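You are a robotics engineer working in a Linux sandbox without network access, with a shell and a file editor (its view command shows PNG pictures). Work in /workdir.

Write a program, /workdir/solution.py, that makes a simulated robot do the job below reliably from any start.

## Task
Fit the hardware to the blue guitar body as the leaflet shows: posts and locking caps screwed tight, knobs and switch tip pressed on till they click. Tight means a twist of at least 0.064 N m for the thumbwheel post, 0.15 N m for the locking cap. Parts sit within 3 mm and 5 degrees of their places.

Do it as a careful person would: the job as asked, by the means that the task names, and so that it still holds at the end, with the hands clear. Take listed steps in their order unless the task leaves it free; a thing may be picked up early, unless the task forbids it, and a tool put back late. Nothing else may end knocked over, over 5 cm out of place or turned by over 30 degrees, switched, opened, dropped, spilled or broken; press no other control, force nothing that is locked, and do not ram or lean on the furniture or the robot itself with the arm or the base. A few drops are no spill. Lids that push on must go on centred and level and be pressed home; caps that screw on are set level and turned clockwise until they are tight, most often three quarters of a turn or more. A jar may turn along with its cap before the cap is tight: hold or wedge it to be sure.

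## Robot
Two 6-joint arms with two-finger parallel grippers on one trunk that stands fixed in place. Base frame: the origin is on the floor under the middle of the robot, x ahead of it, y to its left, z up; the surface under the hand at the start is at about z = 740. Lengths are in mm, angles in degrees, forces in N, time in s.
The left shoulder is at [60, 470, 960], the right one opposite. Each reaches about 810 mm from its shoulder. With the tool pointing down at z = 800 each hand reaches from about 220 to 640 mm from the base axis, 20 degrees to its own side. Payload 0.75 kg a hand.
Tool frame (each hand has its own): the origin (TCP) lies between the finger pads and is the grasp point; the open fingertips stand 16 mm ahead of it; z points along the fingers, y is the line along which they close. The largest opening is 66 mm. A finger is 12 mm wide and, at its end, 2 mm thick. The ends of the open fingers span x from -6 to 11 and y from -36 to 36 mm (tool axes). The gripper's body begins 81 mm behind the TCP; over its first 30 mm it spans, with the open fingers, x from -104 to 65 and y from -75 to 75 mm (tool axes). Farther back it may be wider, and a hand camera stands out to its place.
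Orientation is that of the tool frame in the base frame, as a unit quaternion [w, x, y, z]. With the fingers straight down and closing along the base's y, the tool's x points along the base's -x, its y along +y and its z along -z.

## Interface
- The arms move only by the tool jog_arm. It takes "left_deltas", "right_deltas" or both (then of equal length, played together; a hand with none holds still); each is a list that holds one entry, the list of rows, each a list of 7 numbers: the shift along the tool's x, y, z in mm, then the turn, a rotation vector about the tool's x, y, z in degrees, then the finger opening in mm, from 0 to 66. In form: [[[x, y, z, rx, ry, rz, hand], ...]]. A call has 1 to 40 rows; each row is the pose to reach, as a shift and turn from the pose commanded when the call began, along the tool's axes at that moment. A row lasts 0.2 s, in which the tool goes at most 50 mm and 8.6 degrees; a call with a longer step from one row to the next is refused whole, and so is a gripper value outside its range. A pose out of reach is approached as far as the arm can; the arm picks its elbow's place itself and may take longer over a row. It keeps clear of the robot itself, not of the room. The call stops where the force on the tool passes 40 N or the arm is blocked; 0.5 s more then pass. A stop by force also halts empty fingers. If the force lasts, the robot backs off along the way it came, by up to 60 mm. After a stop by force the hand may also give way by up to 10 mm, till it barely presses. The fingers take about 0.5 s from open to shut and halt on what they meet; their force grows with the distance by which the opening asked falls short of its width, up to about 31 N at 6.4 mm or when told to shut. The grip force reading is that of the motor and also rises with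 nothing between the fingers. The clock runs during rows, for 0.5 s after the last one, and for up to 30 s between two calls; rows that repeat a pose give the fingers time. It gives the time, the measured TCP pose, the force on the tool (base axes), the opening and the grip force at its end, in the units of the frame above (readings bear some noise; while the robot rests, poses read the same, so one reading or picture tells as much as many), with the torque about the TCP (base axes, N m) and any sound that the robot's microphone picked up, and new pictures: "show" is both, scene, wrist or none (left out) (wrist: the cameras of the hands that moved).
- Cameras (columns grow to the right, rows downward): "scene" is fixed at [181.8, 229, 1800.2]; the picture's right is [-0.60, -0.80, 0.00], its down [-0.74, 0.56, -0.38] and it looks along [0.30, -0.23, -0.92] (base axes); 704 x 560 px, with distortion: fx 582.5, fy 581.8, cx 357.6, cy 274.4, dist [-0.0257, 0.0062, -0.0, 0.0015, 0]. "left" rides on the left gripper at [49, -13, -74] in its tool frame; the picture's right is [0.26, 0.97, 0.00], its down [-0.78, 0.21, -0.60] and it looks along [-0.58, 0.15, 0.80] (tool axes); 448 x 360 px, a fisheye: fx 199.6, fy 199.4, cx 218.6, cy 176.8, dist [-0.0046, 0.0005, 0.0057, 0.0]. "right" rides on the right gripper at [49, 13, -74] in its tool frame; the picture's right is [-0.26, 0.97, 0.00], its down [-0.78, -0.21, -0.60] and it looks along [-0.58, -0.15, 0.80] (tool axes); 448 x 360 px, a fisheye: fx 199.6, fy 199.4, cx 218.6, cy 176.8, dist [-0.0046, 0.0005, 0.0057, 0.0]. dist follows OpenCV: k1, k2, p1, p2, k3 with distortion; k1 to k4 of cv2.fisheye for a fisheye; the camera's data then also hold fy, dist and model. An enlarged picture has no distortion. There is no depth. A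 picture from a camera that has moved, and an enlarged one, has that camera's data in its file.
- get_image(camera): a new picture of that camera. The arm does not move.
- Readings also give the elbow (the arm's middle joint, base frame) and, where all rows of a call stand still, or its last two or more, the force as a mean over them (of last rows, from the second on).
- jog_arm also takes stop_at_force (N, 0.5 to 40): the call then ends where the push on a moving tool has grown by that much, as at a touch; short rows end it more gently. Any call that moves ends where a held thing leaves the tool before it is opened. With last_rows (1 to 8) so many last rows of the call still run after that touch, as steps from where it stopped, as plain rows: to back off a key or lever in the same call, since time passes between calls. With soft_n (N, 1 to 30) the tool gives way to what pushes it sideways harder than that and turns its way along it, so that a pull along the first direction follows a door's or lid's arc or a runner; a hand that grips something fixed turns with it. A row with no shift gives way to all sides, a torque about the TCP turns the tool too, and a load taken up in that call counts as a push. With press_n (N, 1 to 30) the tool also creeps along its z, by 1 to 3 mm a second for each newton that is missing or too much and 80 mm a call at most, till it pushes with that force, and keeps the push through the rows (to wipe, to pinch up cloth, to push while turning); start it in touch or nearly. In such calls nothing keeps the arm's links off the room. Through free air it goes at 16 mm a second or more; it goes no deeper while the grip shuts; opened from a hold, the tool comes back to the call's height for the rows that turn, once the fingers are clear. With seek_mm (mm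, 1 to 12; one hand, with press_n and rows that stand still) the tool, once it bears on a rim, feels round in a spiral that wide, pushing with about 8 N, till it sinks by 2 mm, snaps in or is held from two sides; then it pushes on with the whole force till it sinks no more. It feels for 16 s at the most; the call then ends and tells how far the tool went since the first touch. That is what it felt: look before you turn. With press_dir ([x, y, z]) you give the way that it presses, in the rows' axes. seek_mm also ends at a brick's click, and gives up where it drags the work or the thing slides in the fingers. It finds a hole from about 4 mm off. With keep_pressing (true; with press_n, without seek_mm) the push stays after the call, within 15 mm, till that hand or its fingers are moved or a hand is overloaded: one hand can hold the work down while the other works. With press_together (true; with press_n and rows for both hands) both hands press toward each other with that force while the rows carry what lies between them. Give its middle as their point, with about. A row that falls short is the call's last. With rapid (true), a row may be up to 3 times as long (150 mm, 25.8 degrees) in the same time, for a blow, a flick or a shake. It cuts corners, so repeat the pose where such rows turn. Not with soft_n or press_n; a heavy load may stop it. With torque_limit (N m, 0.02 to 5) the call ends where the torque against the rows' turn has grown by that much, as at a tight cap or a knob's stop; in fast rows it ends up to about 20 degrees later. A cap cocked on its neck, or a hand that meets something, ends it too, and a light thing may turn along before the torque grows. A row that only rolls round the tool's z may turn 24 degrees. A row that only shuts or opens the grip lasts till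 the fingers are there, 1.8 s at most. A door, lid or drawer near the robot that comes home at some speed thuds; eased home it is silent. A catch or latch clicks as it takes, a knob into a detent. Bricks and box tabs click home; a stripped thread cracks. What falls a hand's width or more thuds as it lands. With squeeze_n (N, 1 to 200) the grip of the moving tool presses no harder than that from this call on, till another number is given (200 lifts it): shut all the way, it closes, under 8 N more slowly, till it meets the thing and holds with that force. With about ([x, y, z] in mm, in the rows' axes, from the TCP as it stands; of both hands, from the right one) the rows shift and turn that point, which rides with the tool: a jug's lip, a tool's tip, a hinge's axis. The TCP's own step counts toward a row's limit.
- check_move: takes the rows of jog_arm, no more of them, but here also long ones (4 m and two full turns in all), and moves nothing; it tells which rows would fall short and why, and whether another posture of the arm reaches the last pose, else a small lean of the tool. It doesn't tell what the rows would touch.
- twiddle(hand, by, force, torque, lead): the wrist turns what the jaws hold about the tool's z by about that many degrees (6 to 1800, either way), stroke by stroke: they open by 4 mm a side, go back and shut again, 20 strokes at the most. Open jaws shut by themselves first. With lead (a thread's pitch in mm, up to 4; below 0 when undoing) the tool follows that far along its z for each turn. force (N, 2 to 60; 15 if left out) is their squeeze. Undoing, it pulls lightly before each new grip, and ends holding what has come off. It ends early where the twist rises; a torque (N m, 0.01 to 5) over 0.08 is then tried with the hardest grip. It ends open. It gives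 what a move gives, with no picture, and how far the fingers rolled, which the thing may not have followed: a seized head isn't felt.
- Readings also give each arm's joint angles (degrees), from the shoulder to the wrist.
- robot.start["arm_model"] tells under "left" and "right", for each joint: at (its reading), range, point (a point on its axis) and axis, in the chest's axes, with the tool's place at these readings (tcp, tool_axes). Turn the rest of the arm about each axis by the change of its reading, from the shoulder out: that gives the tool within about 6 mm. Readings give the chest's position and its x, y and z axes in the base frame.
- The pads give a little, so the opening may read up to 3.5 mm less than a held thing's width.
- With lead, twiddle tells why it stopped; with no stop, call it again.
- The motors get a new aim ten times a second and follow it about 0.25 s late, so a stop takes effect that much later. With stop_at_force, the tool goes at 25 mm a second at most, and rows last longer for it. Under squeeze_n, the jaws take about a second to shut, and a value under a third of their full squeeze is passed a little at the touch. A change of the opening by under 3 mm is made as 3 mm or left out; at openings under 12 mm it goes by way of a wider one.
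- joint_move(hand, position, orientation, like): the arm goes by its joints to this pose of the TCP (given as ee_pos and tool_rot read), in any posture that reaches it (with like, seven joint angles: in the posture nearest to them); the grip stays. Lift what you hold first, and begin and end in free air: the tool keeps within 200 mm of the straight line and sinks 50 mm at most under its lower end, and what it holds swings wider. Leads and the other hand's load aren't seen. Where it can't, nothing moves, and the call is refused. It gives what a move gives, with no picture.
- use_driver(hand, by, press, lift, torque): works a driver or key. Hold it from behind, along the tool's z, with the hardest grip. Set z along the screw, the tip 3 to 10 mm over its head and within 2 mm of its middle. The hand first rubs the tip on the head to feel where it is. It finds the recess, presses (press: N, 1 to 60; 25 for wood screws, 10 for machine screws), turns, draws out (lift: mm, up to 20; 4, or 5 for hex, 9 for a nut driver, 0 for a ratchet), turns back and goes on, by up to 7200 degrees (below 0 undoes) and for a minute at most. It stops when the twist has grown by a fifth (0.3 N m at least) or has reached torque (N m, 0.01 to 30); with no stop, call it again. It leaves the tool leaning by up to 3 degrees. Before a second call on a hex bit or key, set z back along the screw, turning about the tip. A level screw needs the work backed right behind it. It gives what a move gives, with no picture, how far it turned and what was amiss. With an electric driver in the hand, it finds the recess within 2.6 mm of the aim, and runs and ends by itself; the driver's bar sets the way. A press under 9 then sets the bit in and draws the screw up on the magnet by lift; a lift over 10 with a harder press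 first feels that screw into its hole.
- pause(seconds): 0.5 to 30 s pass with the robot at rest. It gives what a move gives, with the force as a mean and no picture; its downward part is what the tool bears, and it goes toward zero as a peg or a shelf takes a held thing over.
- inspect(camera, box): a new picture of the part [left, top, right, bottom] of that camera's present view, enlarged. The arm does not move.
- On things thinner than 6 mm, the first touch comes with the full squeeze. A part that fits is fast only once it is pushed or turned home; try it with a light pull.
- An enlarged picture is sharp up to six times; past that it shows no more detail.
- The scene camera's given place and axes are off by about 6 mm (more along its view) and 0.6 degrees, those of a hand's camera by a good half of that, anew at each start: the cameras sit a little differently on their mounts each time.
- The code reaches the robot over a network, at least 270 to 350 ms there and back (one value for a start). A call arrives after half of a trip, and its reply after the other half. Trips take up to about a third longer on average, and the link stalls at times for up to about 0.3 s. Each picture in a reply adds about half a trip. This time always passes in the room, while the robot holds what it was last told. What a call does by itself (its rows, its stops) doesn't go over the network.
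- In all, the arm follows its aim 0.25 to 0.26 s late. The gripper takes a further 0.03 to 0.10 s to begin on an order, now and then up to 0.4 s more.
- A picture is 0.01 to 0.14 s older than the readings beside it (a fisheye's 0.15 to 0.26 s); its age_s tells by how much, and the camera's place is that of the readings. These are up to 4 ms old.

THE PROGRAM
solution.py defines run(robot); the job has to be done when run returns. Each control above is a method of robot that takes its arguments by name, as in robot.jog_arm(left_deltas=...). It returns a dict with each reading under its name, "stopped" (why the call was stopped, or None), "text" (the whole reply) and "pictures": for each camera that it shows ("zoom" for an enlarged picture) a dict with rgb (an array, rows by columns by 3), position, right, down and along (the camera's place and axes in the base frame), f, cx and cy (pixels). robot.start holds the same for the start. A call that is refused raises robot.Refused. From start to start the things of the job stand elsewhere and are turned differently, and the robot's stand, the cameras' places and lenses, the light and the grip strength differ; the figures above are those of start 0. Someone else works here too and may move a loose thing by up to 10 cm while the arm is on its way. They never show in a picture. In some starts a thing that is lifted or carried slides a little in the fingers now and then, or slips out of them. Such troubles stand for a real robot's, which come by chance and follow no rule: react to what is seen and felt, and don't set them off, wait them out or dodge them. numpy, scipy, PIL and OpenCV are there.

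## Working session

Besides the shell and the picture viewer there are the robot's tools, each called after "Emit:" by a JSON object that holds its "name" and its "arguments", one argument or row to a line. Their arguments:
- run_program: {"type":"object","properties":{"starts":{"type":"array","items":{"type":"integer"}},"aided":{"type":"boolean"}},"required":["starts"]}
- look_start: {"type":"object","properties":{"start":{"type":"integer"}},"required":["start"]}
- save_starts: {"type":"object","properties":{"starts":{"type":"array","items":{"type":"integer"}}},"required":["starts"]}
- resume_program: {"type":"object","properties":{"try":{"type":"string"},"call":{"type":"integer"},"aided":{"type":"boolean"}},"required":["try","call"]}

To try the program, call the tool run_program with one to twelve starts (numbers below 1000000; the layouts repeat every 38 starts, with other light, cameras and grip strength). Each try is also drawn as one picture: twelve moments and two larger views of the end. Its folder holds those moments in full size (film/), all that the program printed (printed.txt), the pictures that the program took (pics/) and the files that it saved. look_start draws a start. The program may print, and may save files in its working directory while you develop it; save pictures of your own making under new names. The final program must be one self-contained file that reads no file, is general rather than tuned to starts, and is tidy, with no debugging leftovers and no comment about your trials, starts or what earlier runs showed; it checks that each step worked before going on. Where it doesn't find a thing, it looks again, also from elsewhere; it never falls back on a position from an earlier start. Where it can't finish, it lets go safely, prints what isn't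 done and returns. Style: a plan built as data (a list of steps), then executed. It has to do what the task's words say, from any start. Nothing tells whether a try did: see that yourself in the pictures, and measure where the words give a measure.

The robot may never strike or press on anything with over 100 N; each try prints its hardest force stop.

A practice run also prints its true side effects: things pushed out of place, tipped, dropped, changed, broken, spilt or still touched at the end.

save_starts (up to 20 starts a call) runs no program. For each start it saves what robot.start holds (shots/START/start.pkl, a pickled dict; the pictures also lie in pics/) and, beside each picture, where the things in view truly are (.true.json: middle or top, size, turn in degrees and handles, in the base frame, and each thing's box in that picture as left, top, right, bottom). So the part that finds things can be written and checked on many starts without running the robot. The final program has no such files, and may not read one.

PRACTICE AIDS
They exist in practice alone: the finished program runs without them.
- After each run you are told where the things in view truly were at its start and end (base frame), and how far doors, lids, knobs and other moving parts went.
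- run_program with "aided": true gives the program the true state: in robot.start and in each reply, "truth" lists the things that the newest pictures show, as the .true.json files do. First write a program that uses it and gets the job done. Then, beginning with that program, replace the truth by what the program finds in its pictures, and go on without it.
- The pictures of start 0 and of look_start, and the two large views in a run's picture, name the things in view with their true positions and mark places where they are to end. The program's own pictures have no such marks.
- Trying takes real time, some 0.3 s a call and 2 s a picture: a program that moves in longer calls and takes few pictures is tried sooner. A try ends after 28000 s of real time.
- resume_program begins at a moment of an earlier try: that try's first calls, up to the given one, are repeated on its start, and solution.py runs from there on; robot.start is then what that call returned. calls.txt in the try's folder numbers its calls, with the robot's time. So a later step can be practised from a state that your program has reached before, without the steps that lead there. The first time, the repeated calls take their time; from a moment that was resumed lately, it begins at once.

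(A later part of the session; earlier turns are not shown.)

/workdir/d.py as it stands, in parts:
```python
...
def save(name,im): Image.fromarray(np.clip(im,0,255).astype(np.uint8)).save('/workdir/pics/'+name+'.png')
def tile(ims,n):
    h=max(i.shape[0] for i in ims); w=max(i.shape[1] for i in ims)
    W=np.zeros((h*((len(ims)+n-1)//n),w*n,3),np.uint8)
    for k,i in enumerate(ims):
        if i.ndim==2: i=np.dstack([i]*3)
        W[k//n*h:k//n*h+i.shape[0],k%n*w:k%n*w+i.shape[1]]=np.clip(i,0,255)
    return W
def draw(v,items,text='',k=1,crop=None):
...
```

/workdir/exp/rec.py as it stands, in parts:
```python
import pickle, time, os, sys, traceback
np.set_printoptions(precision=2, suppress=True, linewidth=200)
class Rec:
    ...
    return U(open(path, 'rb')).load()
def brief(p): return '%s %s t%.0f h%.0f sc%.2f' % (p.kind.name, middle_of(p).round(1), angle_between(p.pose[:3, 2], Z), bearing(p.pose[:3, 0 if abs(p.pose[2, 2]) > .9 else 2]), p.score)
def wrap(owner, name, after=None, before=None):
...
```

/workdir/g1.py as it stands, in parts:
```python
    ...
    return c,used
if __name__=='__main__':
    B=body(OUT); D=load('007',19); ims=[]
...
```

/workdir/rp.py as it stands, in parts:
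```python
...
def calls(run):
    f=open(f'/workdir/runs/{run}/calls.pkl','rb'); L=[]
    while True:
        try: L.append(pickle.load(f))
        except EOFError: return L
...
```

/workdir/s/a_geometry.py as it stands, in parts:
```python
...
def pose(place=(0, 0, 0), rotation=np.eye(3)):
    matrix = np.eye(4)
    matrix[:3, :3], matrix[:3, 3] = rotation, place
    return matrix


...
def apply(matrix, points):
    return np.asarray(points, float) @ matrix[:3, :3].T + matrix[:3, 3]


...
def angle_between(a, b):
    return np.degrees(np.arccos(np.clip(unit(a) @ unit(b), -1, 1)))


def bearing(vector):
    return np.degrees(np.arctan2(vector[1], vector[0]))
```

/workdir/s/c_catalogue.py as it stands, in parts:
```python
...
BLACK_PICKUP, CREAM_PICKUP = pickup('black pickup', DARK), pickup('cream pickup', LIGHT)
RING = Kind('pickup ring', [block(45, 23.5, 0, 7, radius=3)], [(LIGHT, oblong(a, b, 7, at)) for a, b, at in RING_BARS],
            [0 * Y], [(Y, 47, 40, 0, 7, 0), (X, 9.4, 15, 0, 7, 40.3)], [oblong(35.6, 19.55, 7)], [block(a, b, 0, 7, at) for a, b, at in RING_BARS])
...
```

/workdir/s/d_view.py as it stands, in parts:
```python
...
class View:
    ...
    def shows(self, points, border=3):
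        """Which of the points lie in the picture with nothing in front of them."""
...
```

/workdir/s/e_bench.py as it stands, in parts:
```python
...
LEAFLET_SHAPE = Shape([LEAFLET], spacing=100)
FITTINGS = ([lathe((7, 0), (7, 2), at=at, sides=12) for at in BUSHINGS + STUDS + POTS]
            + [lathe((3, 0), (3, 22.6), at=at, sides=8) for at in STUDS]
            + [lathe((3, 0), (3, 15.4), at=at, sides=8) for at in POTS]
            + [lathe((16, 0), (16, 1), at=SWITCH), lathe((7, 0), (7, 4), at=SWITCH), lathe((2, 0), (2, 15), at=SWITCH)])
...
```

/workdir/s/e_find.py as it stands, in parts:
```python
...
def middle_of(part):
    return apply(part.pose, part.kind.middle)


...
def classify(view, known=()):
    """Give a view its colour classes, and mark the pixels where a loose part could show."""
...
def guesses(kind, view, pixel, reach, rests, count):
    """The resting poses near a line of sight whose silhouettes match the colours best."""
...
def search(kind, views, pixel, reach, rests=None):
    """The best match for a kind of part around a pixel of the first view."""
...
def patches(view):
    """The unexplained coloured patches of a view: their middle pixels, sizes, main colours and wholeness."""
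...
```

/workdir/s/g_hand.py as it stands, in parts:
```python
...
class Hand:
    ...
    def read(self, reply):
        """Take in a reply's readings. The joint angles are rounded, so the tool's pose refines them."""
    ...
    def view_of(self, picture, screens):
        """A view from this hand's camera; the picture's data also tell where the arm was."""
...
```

```bash
cd /workdir; sed -i "s/calls.pkl/log.pkl/" exp/rec.py rp.py; cat > h2.py <<'E'
from d import *
L=[f for f in sorted(glob.glob('runs/008_start14/pics/*.png')) if 76<=int(f.split('/')[-1][:3])<=114]
ims=[]
for f in L:
    im=cv2.resize(np.array(Image.open(f).convert('RGB')),(400,400)); cv2.putText(im,f.split('/')[-1],(3,14),0,.5,(255,255,0),1); ims.append(im)
save('a',tile(ims,4)); print(len(ims), Image.open(L[0]).size)
E
python3 h2.py
```

```text
15 (448, 448)
```

View /workdir/pics/a.png

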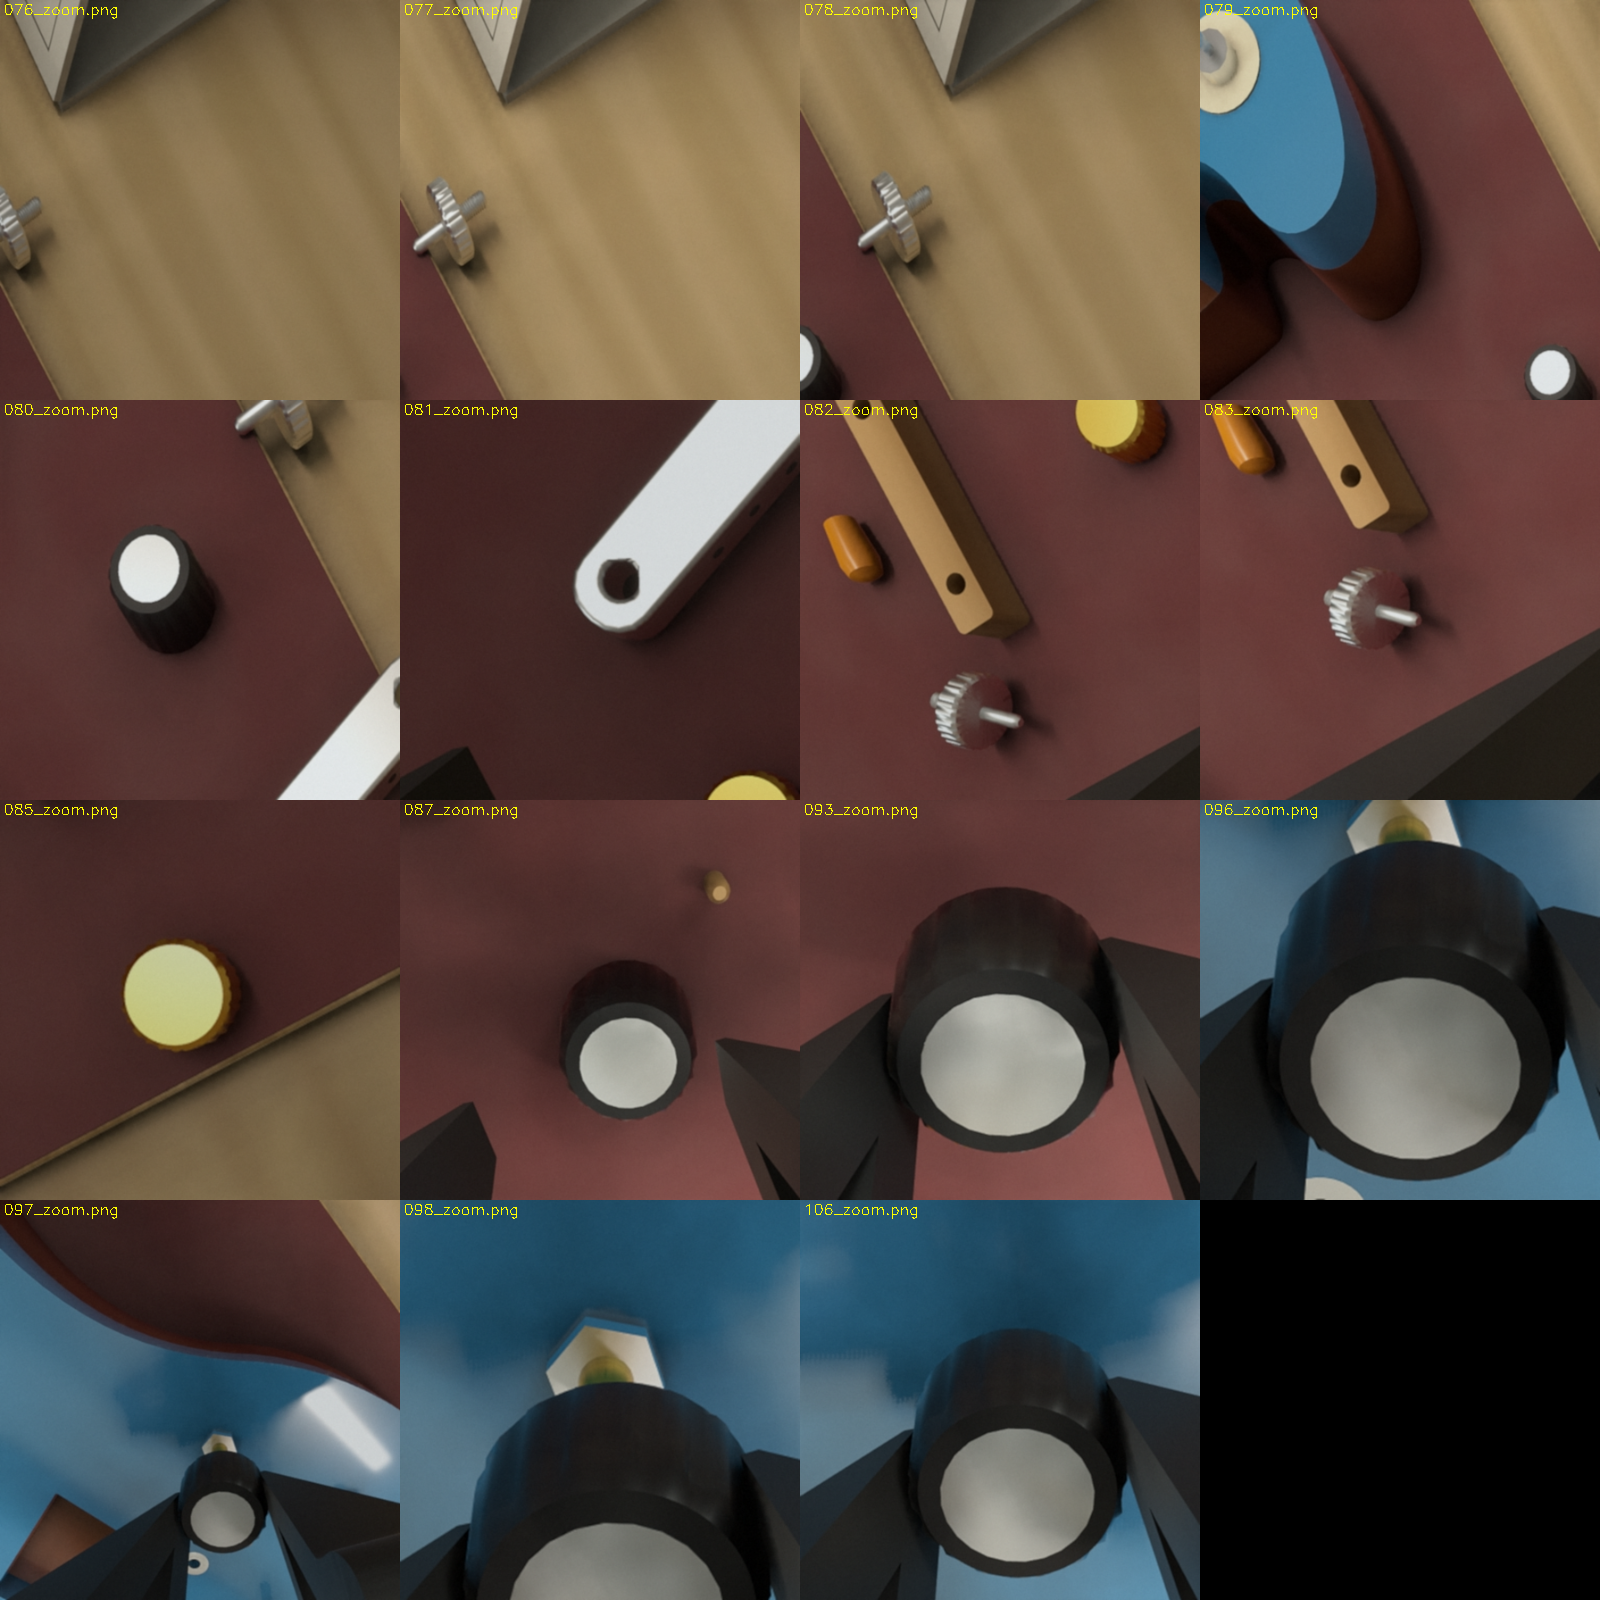

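View /workdir/start0/pics/000_scene.png

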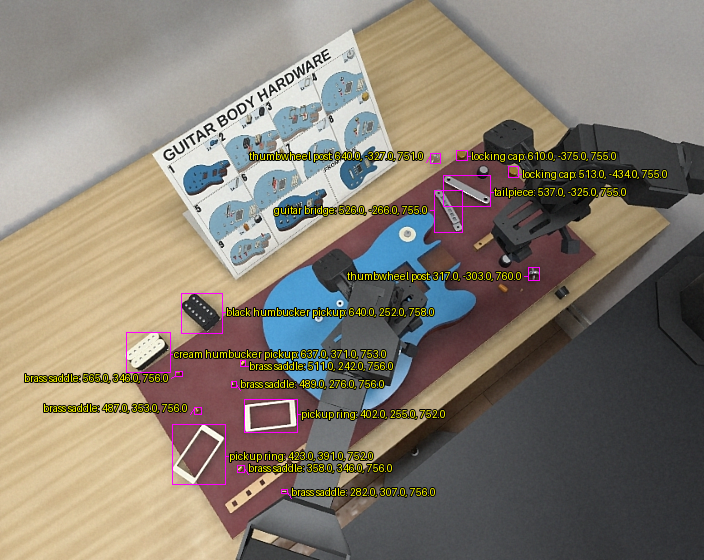

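```bash
cd /workdir; sed -n 1,12p runs/008_start14/calls.txt; sed -n 98,116p runs/008_start14/calls.txt; cat runs/008_start14/pics/106_zoom.json; ls runs/008_start14/pics/*.png | sed 's/.*\///' | tr '\n' ' '
```

```text
1 1.1 s joint_move
2 4.7 s jog_arm
3 5.8 s joint_move
4 8.6 s jog_arm
5 12.9 s jog_arm
6 17.6 s jog_arm
7 26.2 s jog_arm
8 30.4 s jog_arm
9 36.5 s jog_arm
10 40.2 s jog_arm
11 44.4 s jog_arm
12 46.6 s jog_arm
98 209.0 s inspect
99 213.2 s jog_arm
100 213.5 s inspect
101 215.9 s jog_arm
102 218.0 s jog_arm
103 219.6 s jog_arm
104 220.8 s jog_arm
105 223.1 s jog_arm
106 223.4 s inspect
107 230.8 s jog_arm
108 232.6 s jog_arm
109 234.4 s jog_arm
110 234.8 s inspect
111 236.2 s jog_arm
112 238.2 s jog_arm
113 238.6 s inspect
114 239.1 s inspect
115 242.7 s jog_arm
116 243.0 s inspect
{"position": [313.9, -15.3, 902.3], "right": [-0.6724, 0.7385, 0.0502], "down": [0.6092, 0.5139, 0.6039], "along": [0.4202, 0.4367, -0.7954], "f": 960.6, "cx": 253.9, "cy": 427.4, "age_s": 0.249}000_left.png 000_right.png 000_scene.png 005_right.png 006_right.png 008_right.png 009_right.png 011_right.png 012_right.png 014_right.png 015_right.png 018_zoom.png 021_left.png 022_left.png 024_left.png 025_left.png 027_left.png 028_left.png 030_left.png 032_zoom.png 035_zoom.png 036_zoom.png 037_zoom.png 038_zoom.png 039_zoom.png 042_zoom.png 043_zoom.png 046_zoom.png 050_zoom.png 051_zoom.png 053_zoom.png 054_zoom.png 055_zoom.png 056_zoom.png 057_zoom.png 060_zoom.png 061_zoom.png 062_zoom.png 063_zoom.png 065_zoom.png 066_zoom.png 067_zoom.png 068_zoom.png 069_zoom.png 070_zoom.png 073_zoom.png 074_zoom.png 075_zoom.png 076_zoom.png 077_zoom.png 078_zoom.png 079_zoom.png 080_zoom.png 081_zoom.png 082_zoom.png 083_zoom.png 085_zoom.png 087_zoom.png 093_zoom.png 096_zoom.png 097_zoom.png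 098_zoom.png 106_zoom.png 121_zoom.png 123_zoom.png 130_zoom.png 135_zoom.png 138_zoom.png 139_zoom.png 141_zoom.png 143_zoom.png 144_zoom.png 145_zoom.png 146_zoom.png 147_zoom.png 149_zoom.png 150_zoom.png 151_zoom.png 152_zoom.png 153_zoom.png 157_zoom.png 158_zoom.png 160_zoom.png 161_zoom.png 162_zoom.png 163_zoom.png 165_zoom.png 166_zoom.png 167_zoom.png 168_zoom.png 169_zoom.png 172_zoom.png 173_zoom.png 176_zoom.png 177_zoom.png 178_zoom.png 180_zoom.png 181_zoom.png 183_zoom.png 184_zoom.png 185_zoom.png 186_zoom.png 187_zoom.png 188_zoom.png 189_zoom.png 191_zoom.png 192_zoom.png 193_zoom.png 194_zoom.png 195_zoom.png 198_zoom.png 200_zoom.png 201_zoom.png 202_zoom.png 203_zoom.png 206_zoom.png 208_zoom.png 209_zoom.png 210_zoom.png 211_zoom.png 212_zoom.png 214_zoom.png 215_zoom.png 216_zoom.png 217_zoom.png 218_zoom.png 220_zoom.png 222_zoom.png 223_zoom.png 224_zoom.png 226_zoom.png 228_zoom.png 231_zoom.png 232_zoom.png 233_zoom.png 234_zoom.png 236_zoom.png 237_zoom.png 238_zoom.png 239_zoom.png 240_zoom.png 241_zoom.png 243_zoom.png 244_zoom.png 247_zoom.png 248_zoom.png 249_zoom.png 250_zoom.png 251_zoom.png 253_zoom.png 254_zoom.png 255_zoom.png 256_zoom.png 257_zoom.png 258_zoom.png 259_zoom.png 260_zoom.png 261_zoom.png 263_zoom.png 266_zoom.png 267_zoom.png 268_zoom.png 269_zoom.png 272_zoom.png 273_zoom.png 274_zoom.png 276_zoom.png 279_zoom.png 280_zoom.png 282_zoom.png 284_zoom.png 286_zoom.png 288_zoom.png 291_zoom.png 293_zoom.png 295_zoom.png 296_zoom.png 
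```

```bash
cd /workdir; cat > sh.py <<'E'
"""sh.py RUN call call ... : show pictures of calls"""
from d import *
def pics_of(run):
    C=[l.split() for l in open(f'/workdir/runs/{run}/calls.txt')]
    Z_=sorted(glob.glob(f'/workdir/runs/{run}/pics/*_zoom.png'),key=lambda f:int(f.split('/')[-1].split('_')[0]))
    return dict(zip([int(c[0]) for c in C if c[3]=='inspect'],Z_))
if __name__=='__main__':
    P=pics_of(sys.argv[1]); ims=[]; want=[]
    for a in sys.argv[2:]: want+=[n for n in P if int(a.split('-')[0])<=n<=int(a.split('-')[-1])]
    for n in want:
        im=cv2.resize(np.array(Image.open(P[n]).convert('RGB')),(300,300),interpolation=cv2.INTER_AREA); cv2.putText(im,str(n),(3,14),0,.5,(255,255,0),1); ims.append(im)
    save('a',tile(ims,min(5,len(ims)))); print(len(ims))
E
python3 sh.py 008_start14 98-114
```

```text
6
```

View /workdir/pics/a.png

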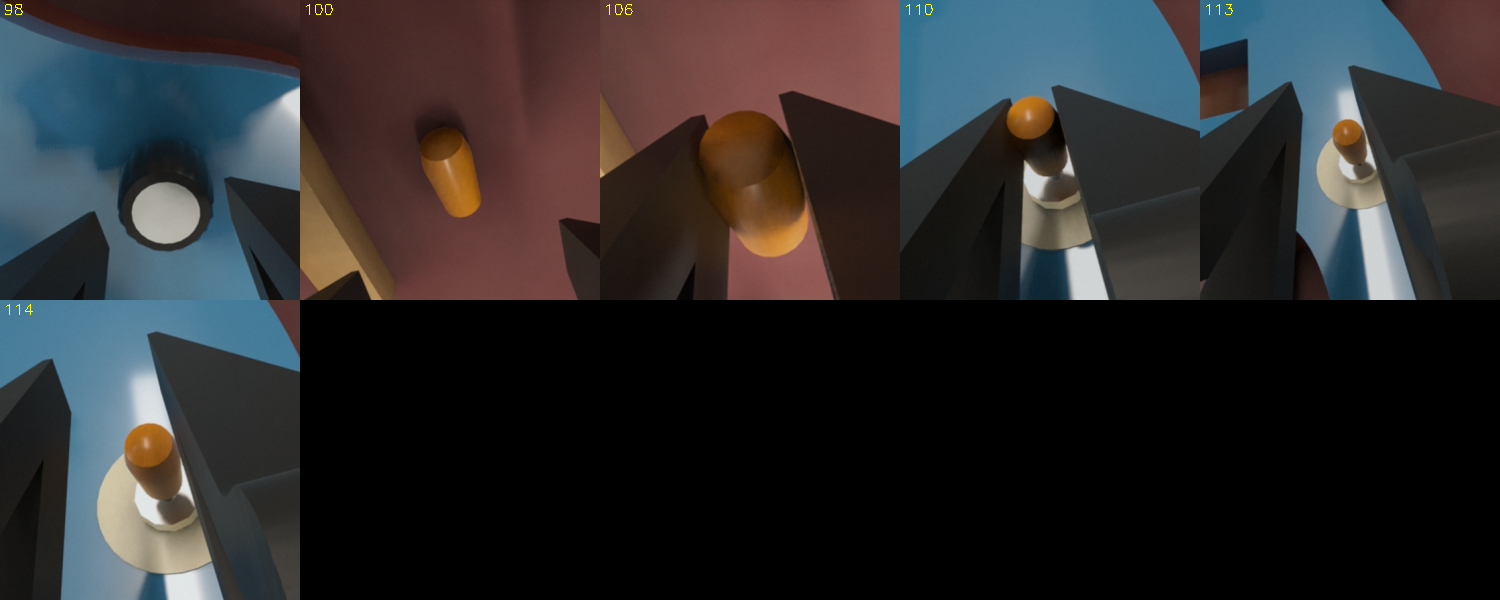

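```bash
cd /workdir; cat > off.py <<'E'
from d import *
exec(open('/workdir/exp/rec.py').read().split('def brief')[0].replace("np.set_printoptions","(lambda **k:0)"))
def brief(p): return '%s %s t%.0f h%.0f sc%.2f' % (p.kind.name, middle_of(p).round(1), angle_between(p.pose[:3, 2], Z), bearing(p.pose[:3, 0 if abs(p.pose[2, 2]) > .9 else 2]), p.score)
def load(path):
    class U(pickle.Unpickler):
        def persistent_load(s,k): return None if k=='robot' else globals()[k]
        def find_class(s,m,n): return globals()[n.split('.')[0]] if 'run_path' in m or m in('prog','__main__') else super().find_class(m,n)
    return U(open(path,'rb')).load()
def pics_of(run):
    C=[l.split() for l in open(f'/workdir/runs/{run}/calls.txt')]
    Z_=sorted(glob.glob(f'/workdir/runs/{run}/pics/*_zoom.png'),key=lambda f:int(f.split('/')[-1].split('_')[0]))
    return dict(zip([int(c[0]) for c in C if c[3]=='inspect'],Z_))
def pic(f): return {**json.load(open(f[:-3]+'json')),'rgb':np.array(Image.open(f).convert('RGB'))}
E
cat > h3.py <<'E'
from off import *
F=load('runs/008_start14/state_67_16.pkl'); P=pics_of('008_start14'); print(list(P)[:45])
for p in F.bench.loose: print(brief(p))
ims=[]
for n in P:
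    if n>67: break
    p=pic(P[n])
    if p['f']<480:
        h=F.hands[0] if p['position'][1]>0 else F.hands[1]; h.width=66; h.opening=66
        v=h.view_of(p,[(LEAFLET_SHAPE,F.bench.leaflet,8)]); classify(v,FITTINGS)
        ims+=[draw(v,[],str(n)),v.classes*255*(.4+.6*v.free[...,None])+30*v.free[...,None]]
save('a',tile(ims,4))
E
python3 h3.py
```

```text
[13, 23, 25, 26, 27, 28, 29, 31, 32, 34, 37, 38, 39, 40, 41, 42, 43, 45, 46, 47, 48, 49, 50, 51, 52, 53, 54, 56, 57, 58, 59, 60, 61, 62, 63, 64, 65, 66, 67, 69, 74, 76, 77, 78, 85]
saddle [-52.1 242.4 -37. ] t0 h8 sc0.75
saddle [-94.3 242.4 -37.1] t0 h128 sc0.71
saddle [-93.3 288.5 -37.1] t0 h61 sc0.63
saddle [-36.1 327.8 -37.1] t0 h56 sc0.71
cream pickup [ 80.3 261.1 -30.3] t0 h76 sc0.74
cream pickup [ 80.3 261.1 -30.3] t0 h76 sc0.47
cream pickup [ 80.3 261.1 -30.3] t0 h76 sc0.47
saddle [116.9 362.9 -37.1] t0 h8 sc0.74
saddle [166.3 383.2 -37.1] t0 h3 sc0.72
black pickup [194.9 282.3 -37.4] t7 h14 sc0.73
bridge [-132.7 -350.9  -38. ] t1 h108 sc0.85
knob [-108.5 -270.1  -36.7] t0 h-1 sc0.76
switch tip [ -45.9 -284.2  -39.4] t85 h-88 sc0.74
thumbwheel post [ -29.7 -345.4  -33. ] t90 h-42 sc0.48
knob [-112.9 -449.7  -45.5] t0 h-3 sc0.62
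tailpiece [ 131.6 -352.5  -44.4] t10 h18 sc0.85
tailpiece [ 131.6 -352.5  -44.4] t10 h18 sc0.56
tailpiece [ 131.6 -352.5  -44.4] t10 h18 sc0.56
knob [ 126.9 -283.6  -36.5] t0 h1 sc0.74
thumbwheel post [ 175.8 -256.3  -42.2] t90 h-179 sc0.47
locking cap [  44.7 -298.1  -38.9] t1 h1 sc0.67
```

View /workdir/pics/a.png

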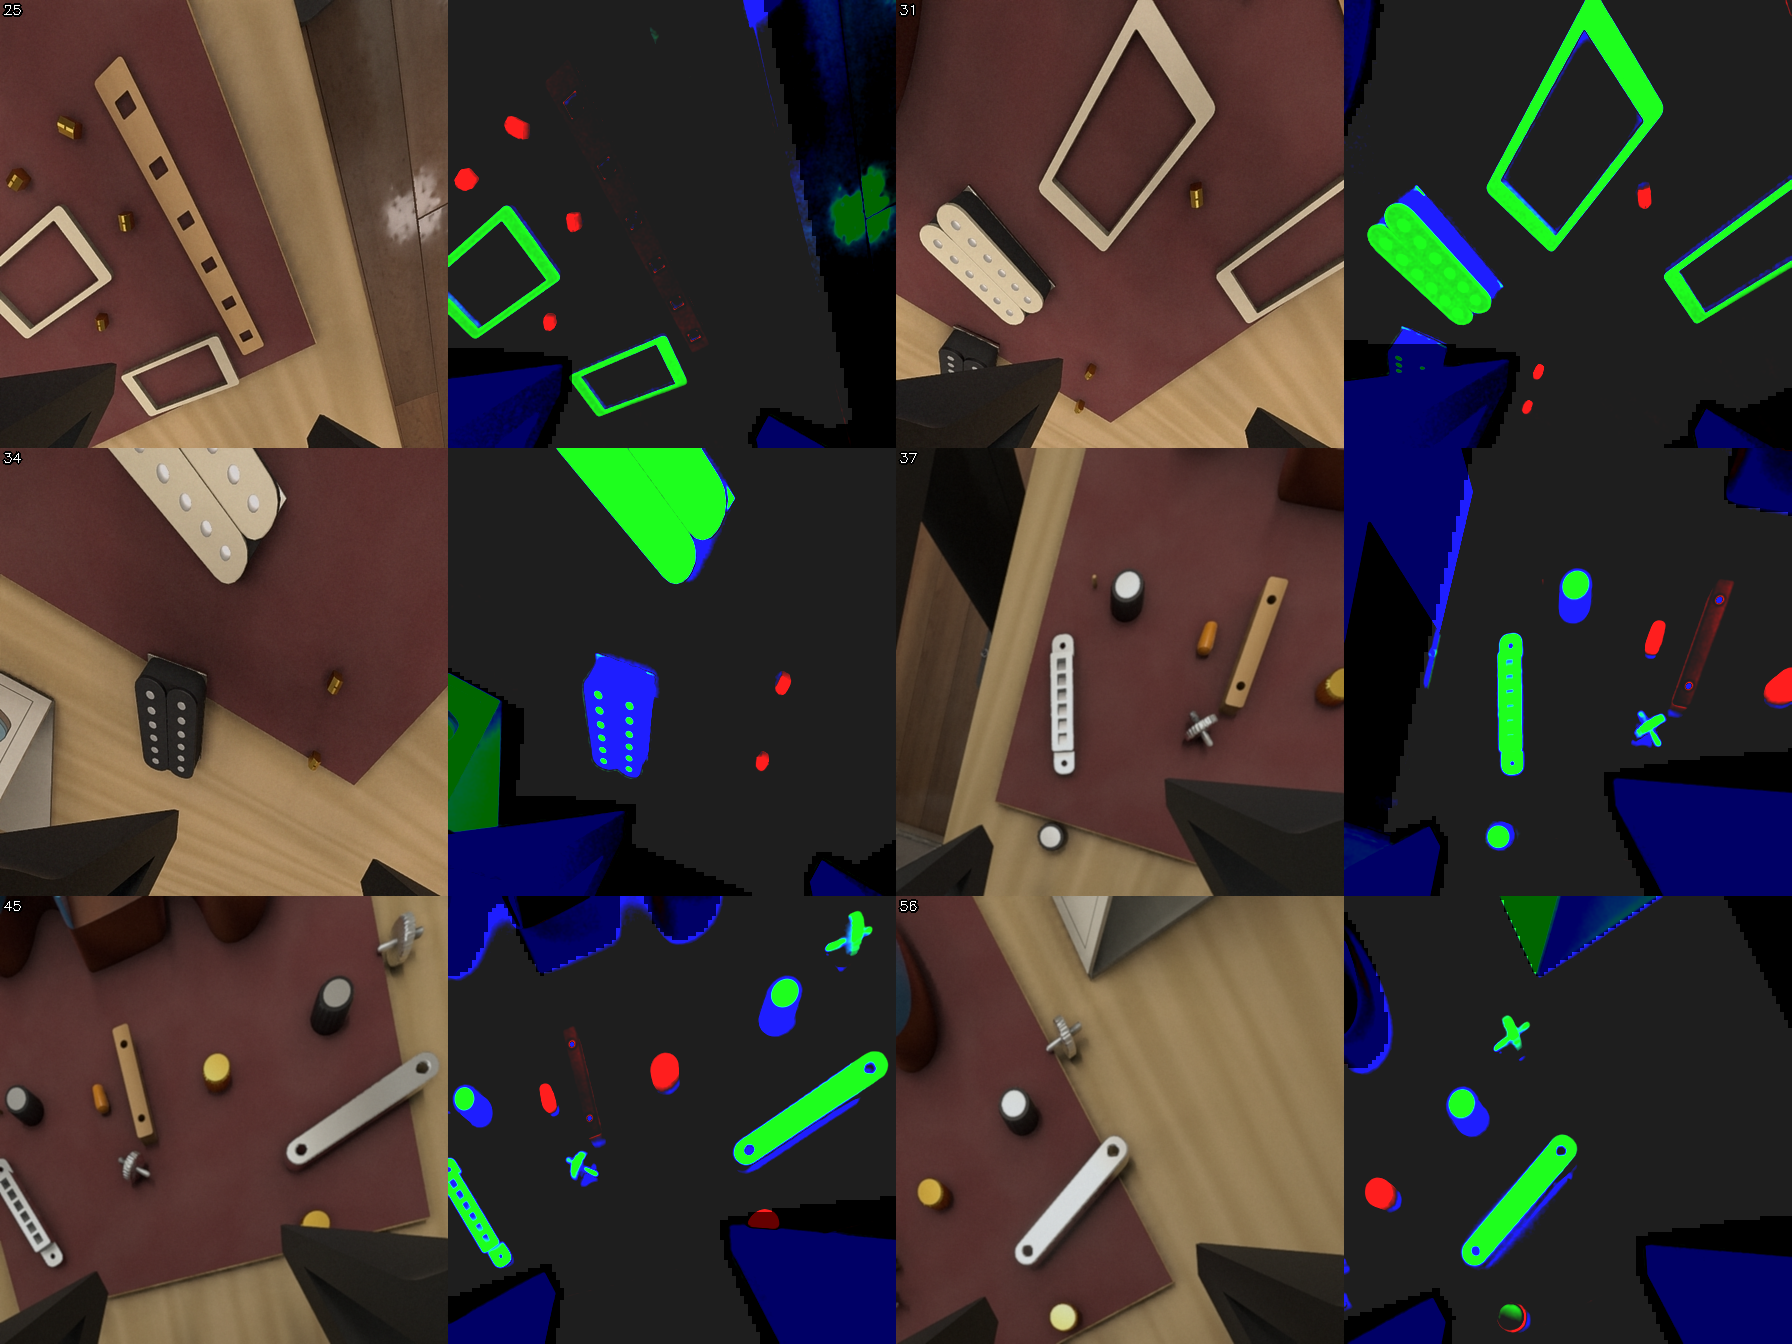

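```bash
cd /workdir; cat > h3.py <<'E'
from off import *
F=load('runs/008_start14/state_67_16.pkl'); P=pics_of('008_start14')
def V(n):
    p=pic(P[n]); h=F.hands[0] if p['position'][1]>0 else F.hands[1]; h.width=66; h.opening=66
    v=h.view_of(p,[(LEAFLET_SHAPE,F.bench.leaflet,8)]); classify(v,FITTINGS); return v
v=V(56); print(v.tint, v.rgb[420,167], v.rgb[296,33], v.rgb[200,300], v.rgb[100,100])
for n in (25,31):
    v=V(n)
    for pixel,size,colours,whole in patches(v):
        if size>40:
            print(n,pixel,round(size),colours,whole)
            for kind in (RING,CREAM_PICKUP):
                t=time.time(); g=guesses(kind,v,pixel,max(size-kind.radius,kind.radius)/2,kind.rests,4)
                b=search(kind,[v],pixel,max(size-kind.radius,kind.radius)/2); print('   ',len(g),brief(b),v.shows(apply(b.pose,b.kind.corners)).mean(),round(time.time()-t,2))
E
python3 h3.py
```

```text
-0.49844156456626915 [213 215 152] [199 162  62] [150 127  89] [87 50 48]
25 [ 56.  272.5] 114 [0.   0.8  0.06] False
    1 pickup ring [-19.1 285.8 -40.4] t0 h0 sc0.72 0.75 0.18
    0 cream pickup [ 0.  0. 13.] t0 h0 sc0.00 0.0 0.19
25 [181.5 376. ] 102 [0.   0.86 0.03] False
    1 pickup ring [-59.2 398.4 -40.2] t1 h175 sc0.72 0.84375 0.18
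    0 cream pickup [ 0.  0. 13.] t0 h0 sc0.00 0.0 0.16
31 [231.  125.5] 182 [0.   0.9  0.07] False
    1 pickup ring [-19.9 286.  -40.4] t0 h0 sc0.86 0.8125 0.21
    3 cream pickup [ 69.3 265.5 -31. ] t1 h104 sc0.18 1.0 0.29
31 [384.  251.5] 114 [0.   0.85 0.06] False
    2 pickup ring [-60.2 398.1 -40.5] t0 h175 sc0.64 0.5 0.21
    0 cream pickup [ 0.  0. 13.] t0 h0 sc0.00 0.0 0.18
31 [ 91. 255.] 124 [0.   0.63 0.28] True
    1 pickup ring [ 53.8 281.2 -40.4] t0 h172 sc0.15 1.0 0.18
    1 cream pickup [ 80.3 261.1 -30.3] t0 h76 sc0.74 1.0 0.19
31 [ 75. 335.] 52 [0.   0.03 0.93] False
    1 pickup ring [112.  271.  -40.6] t0 h167 sc0.06 0.90625 0.15
    0 cream pickup [ 0.  0. 13.] t0 h0 sc0.00 0.0 0.14
```

```bash
cd /workdir; cat > h4.py <<'E'
from d import *
import collections
for run in sorted(glob.glob('runs/00[78]_start*')):
    S=collections.defaultdict(list)
    for f in sorted(glob.glob(run+'/pics/*_left.png')+glob.glob(run+'/pics/*_right.png')):
        im=cv2.GaussianBlur(np.array(Image.open(f).convert('RGB')).astype(np.float32),(0,0),.8)[::3,::3].reshape(-1,3)+10
        S[f.split('_')[-1][:-4]].append(im[im[:,1]>150])
    out=[]
    for c in S:
        p=np.log(np.vstack(S[c])); m=2*p[:,1]-p[:,0]-p[:,2]; w=(p[:,0]-p[:,2]>.25)
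        out+=[c,np.percentile(m[w],[50,99,99.7]),np.percentile((p[:,1]-p[:,0])[w],[50,99]),np.exp(np.percentile(p[w,1],[50,99])).round()]
    print(run[5:],*out)
E
python3 h4.py
```

```text
007_start0 left [0.11 0.15 0.15] [-0.1  -0.06] [218. 249.] right [0.13 0.17 0.18] [-0.1  -0.05] [206. 244.]
007_start1 left [0.05 0.17 0.19] [-0.16 -0.05] [177. 243.] right [0.12 0.17 0.37] [-0.13 -0.05] [219. 250.]
007_start10 left [0.12 0.15 0.15] [-0.14 -0.1 ] [185. 231.] right [0.14 0.21 0.3 ] [-0.11 -0.04] [197. 254.]
007_start11 left [0.09 0.13 0.14] [-0.18 -0.11] [189. 229.] right [0.09 0.13 0.19] [-0.18 -0.12] [184. 228.]
007_start12 left [0.11 0.19 0.23] [-0.12 -0.04] [192. 237.] right [0.11 0.19 0.45] [-0.15 -0.04] [210. 253.]
007_start15 left [0.09 0.13 0.14] [-0.14 -0.08] [200. 243.] right [0.09 0.13 0.15] [-0.15 -0.08] [180. 231.]
007_start18 left [0.14 0.27 0.29] [-0.15 -0.  ] [226. 264.] right [0.15 0.19 0.32] [-0.14 -0.05] [192. 245.]
007_start19 left [0.07 0.28 0.49] [-0.12 -0.03] [172. 247.] right [0.13 0.25 0.28] [-0.15 -0.02] [210. 260.]
007_start2 left [0.16 0.25 0.27] [-0.11 -0.01] [228. 261.] right [0.17 0.25 0.38] [-0.11 -0.01] [218. 261.]
007_start4 left [0.14 0.19 0.2 ] [-0.19 -0.09] [202. 237.] right [0.12 0.28 0.3 ] [-0.21 -0.02] [192. 259.]
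007_start6 left [0.1  0.18 0.19] [-0.19 -0.09] [200. 241.] right [0.12 0.16 0.23] [-0.19 -0.12] [186. 222.]
007_start8 left [0.12 0.17 0.18] [-0.15 -0.09] [199. 240.] right [0.11 0.15 0.4 ] [-0.14 -0.08] [196. 243.]
008_start0 left [0.11 0.18 0.2 ] [-0.11 -0.05] [205. 251.] right [0.14 0.17 0.23] [-0.1  -0.05] [211. 248.]
008_start14 left [0.13 0.16 0.17] [-0.19 -0.11] [173. 204.] right [0.16 0.19 0.2 ] [-0.15 -0.09] [166. 195.]
```

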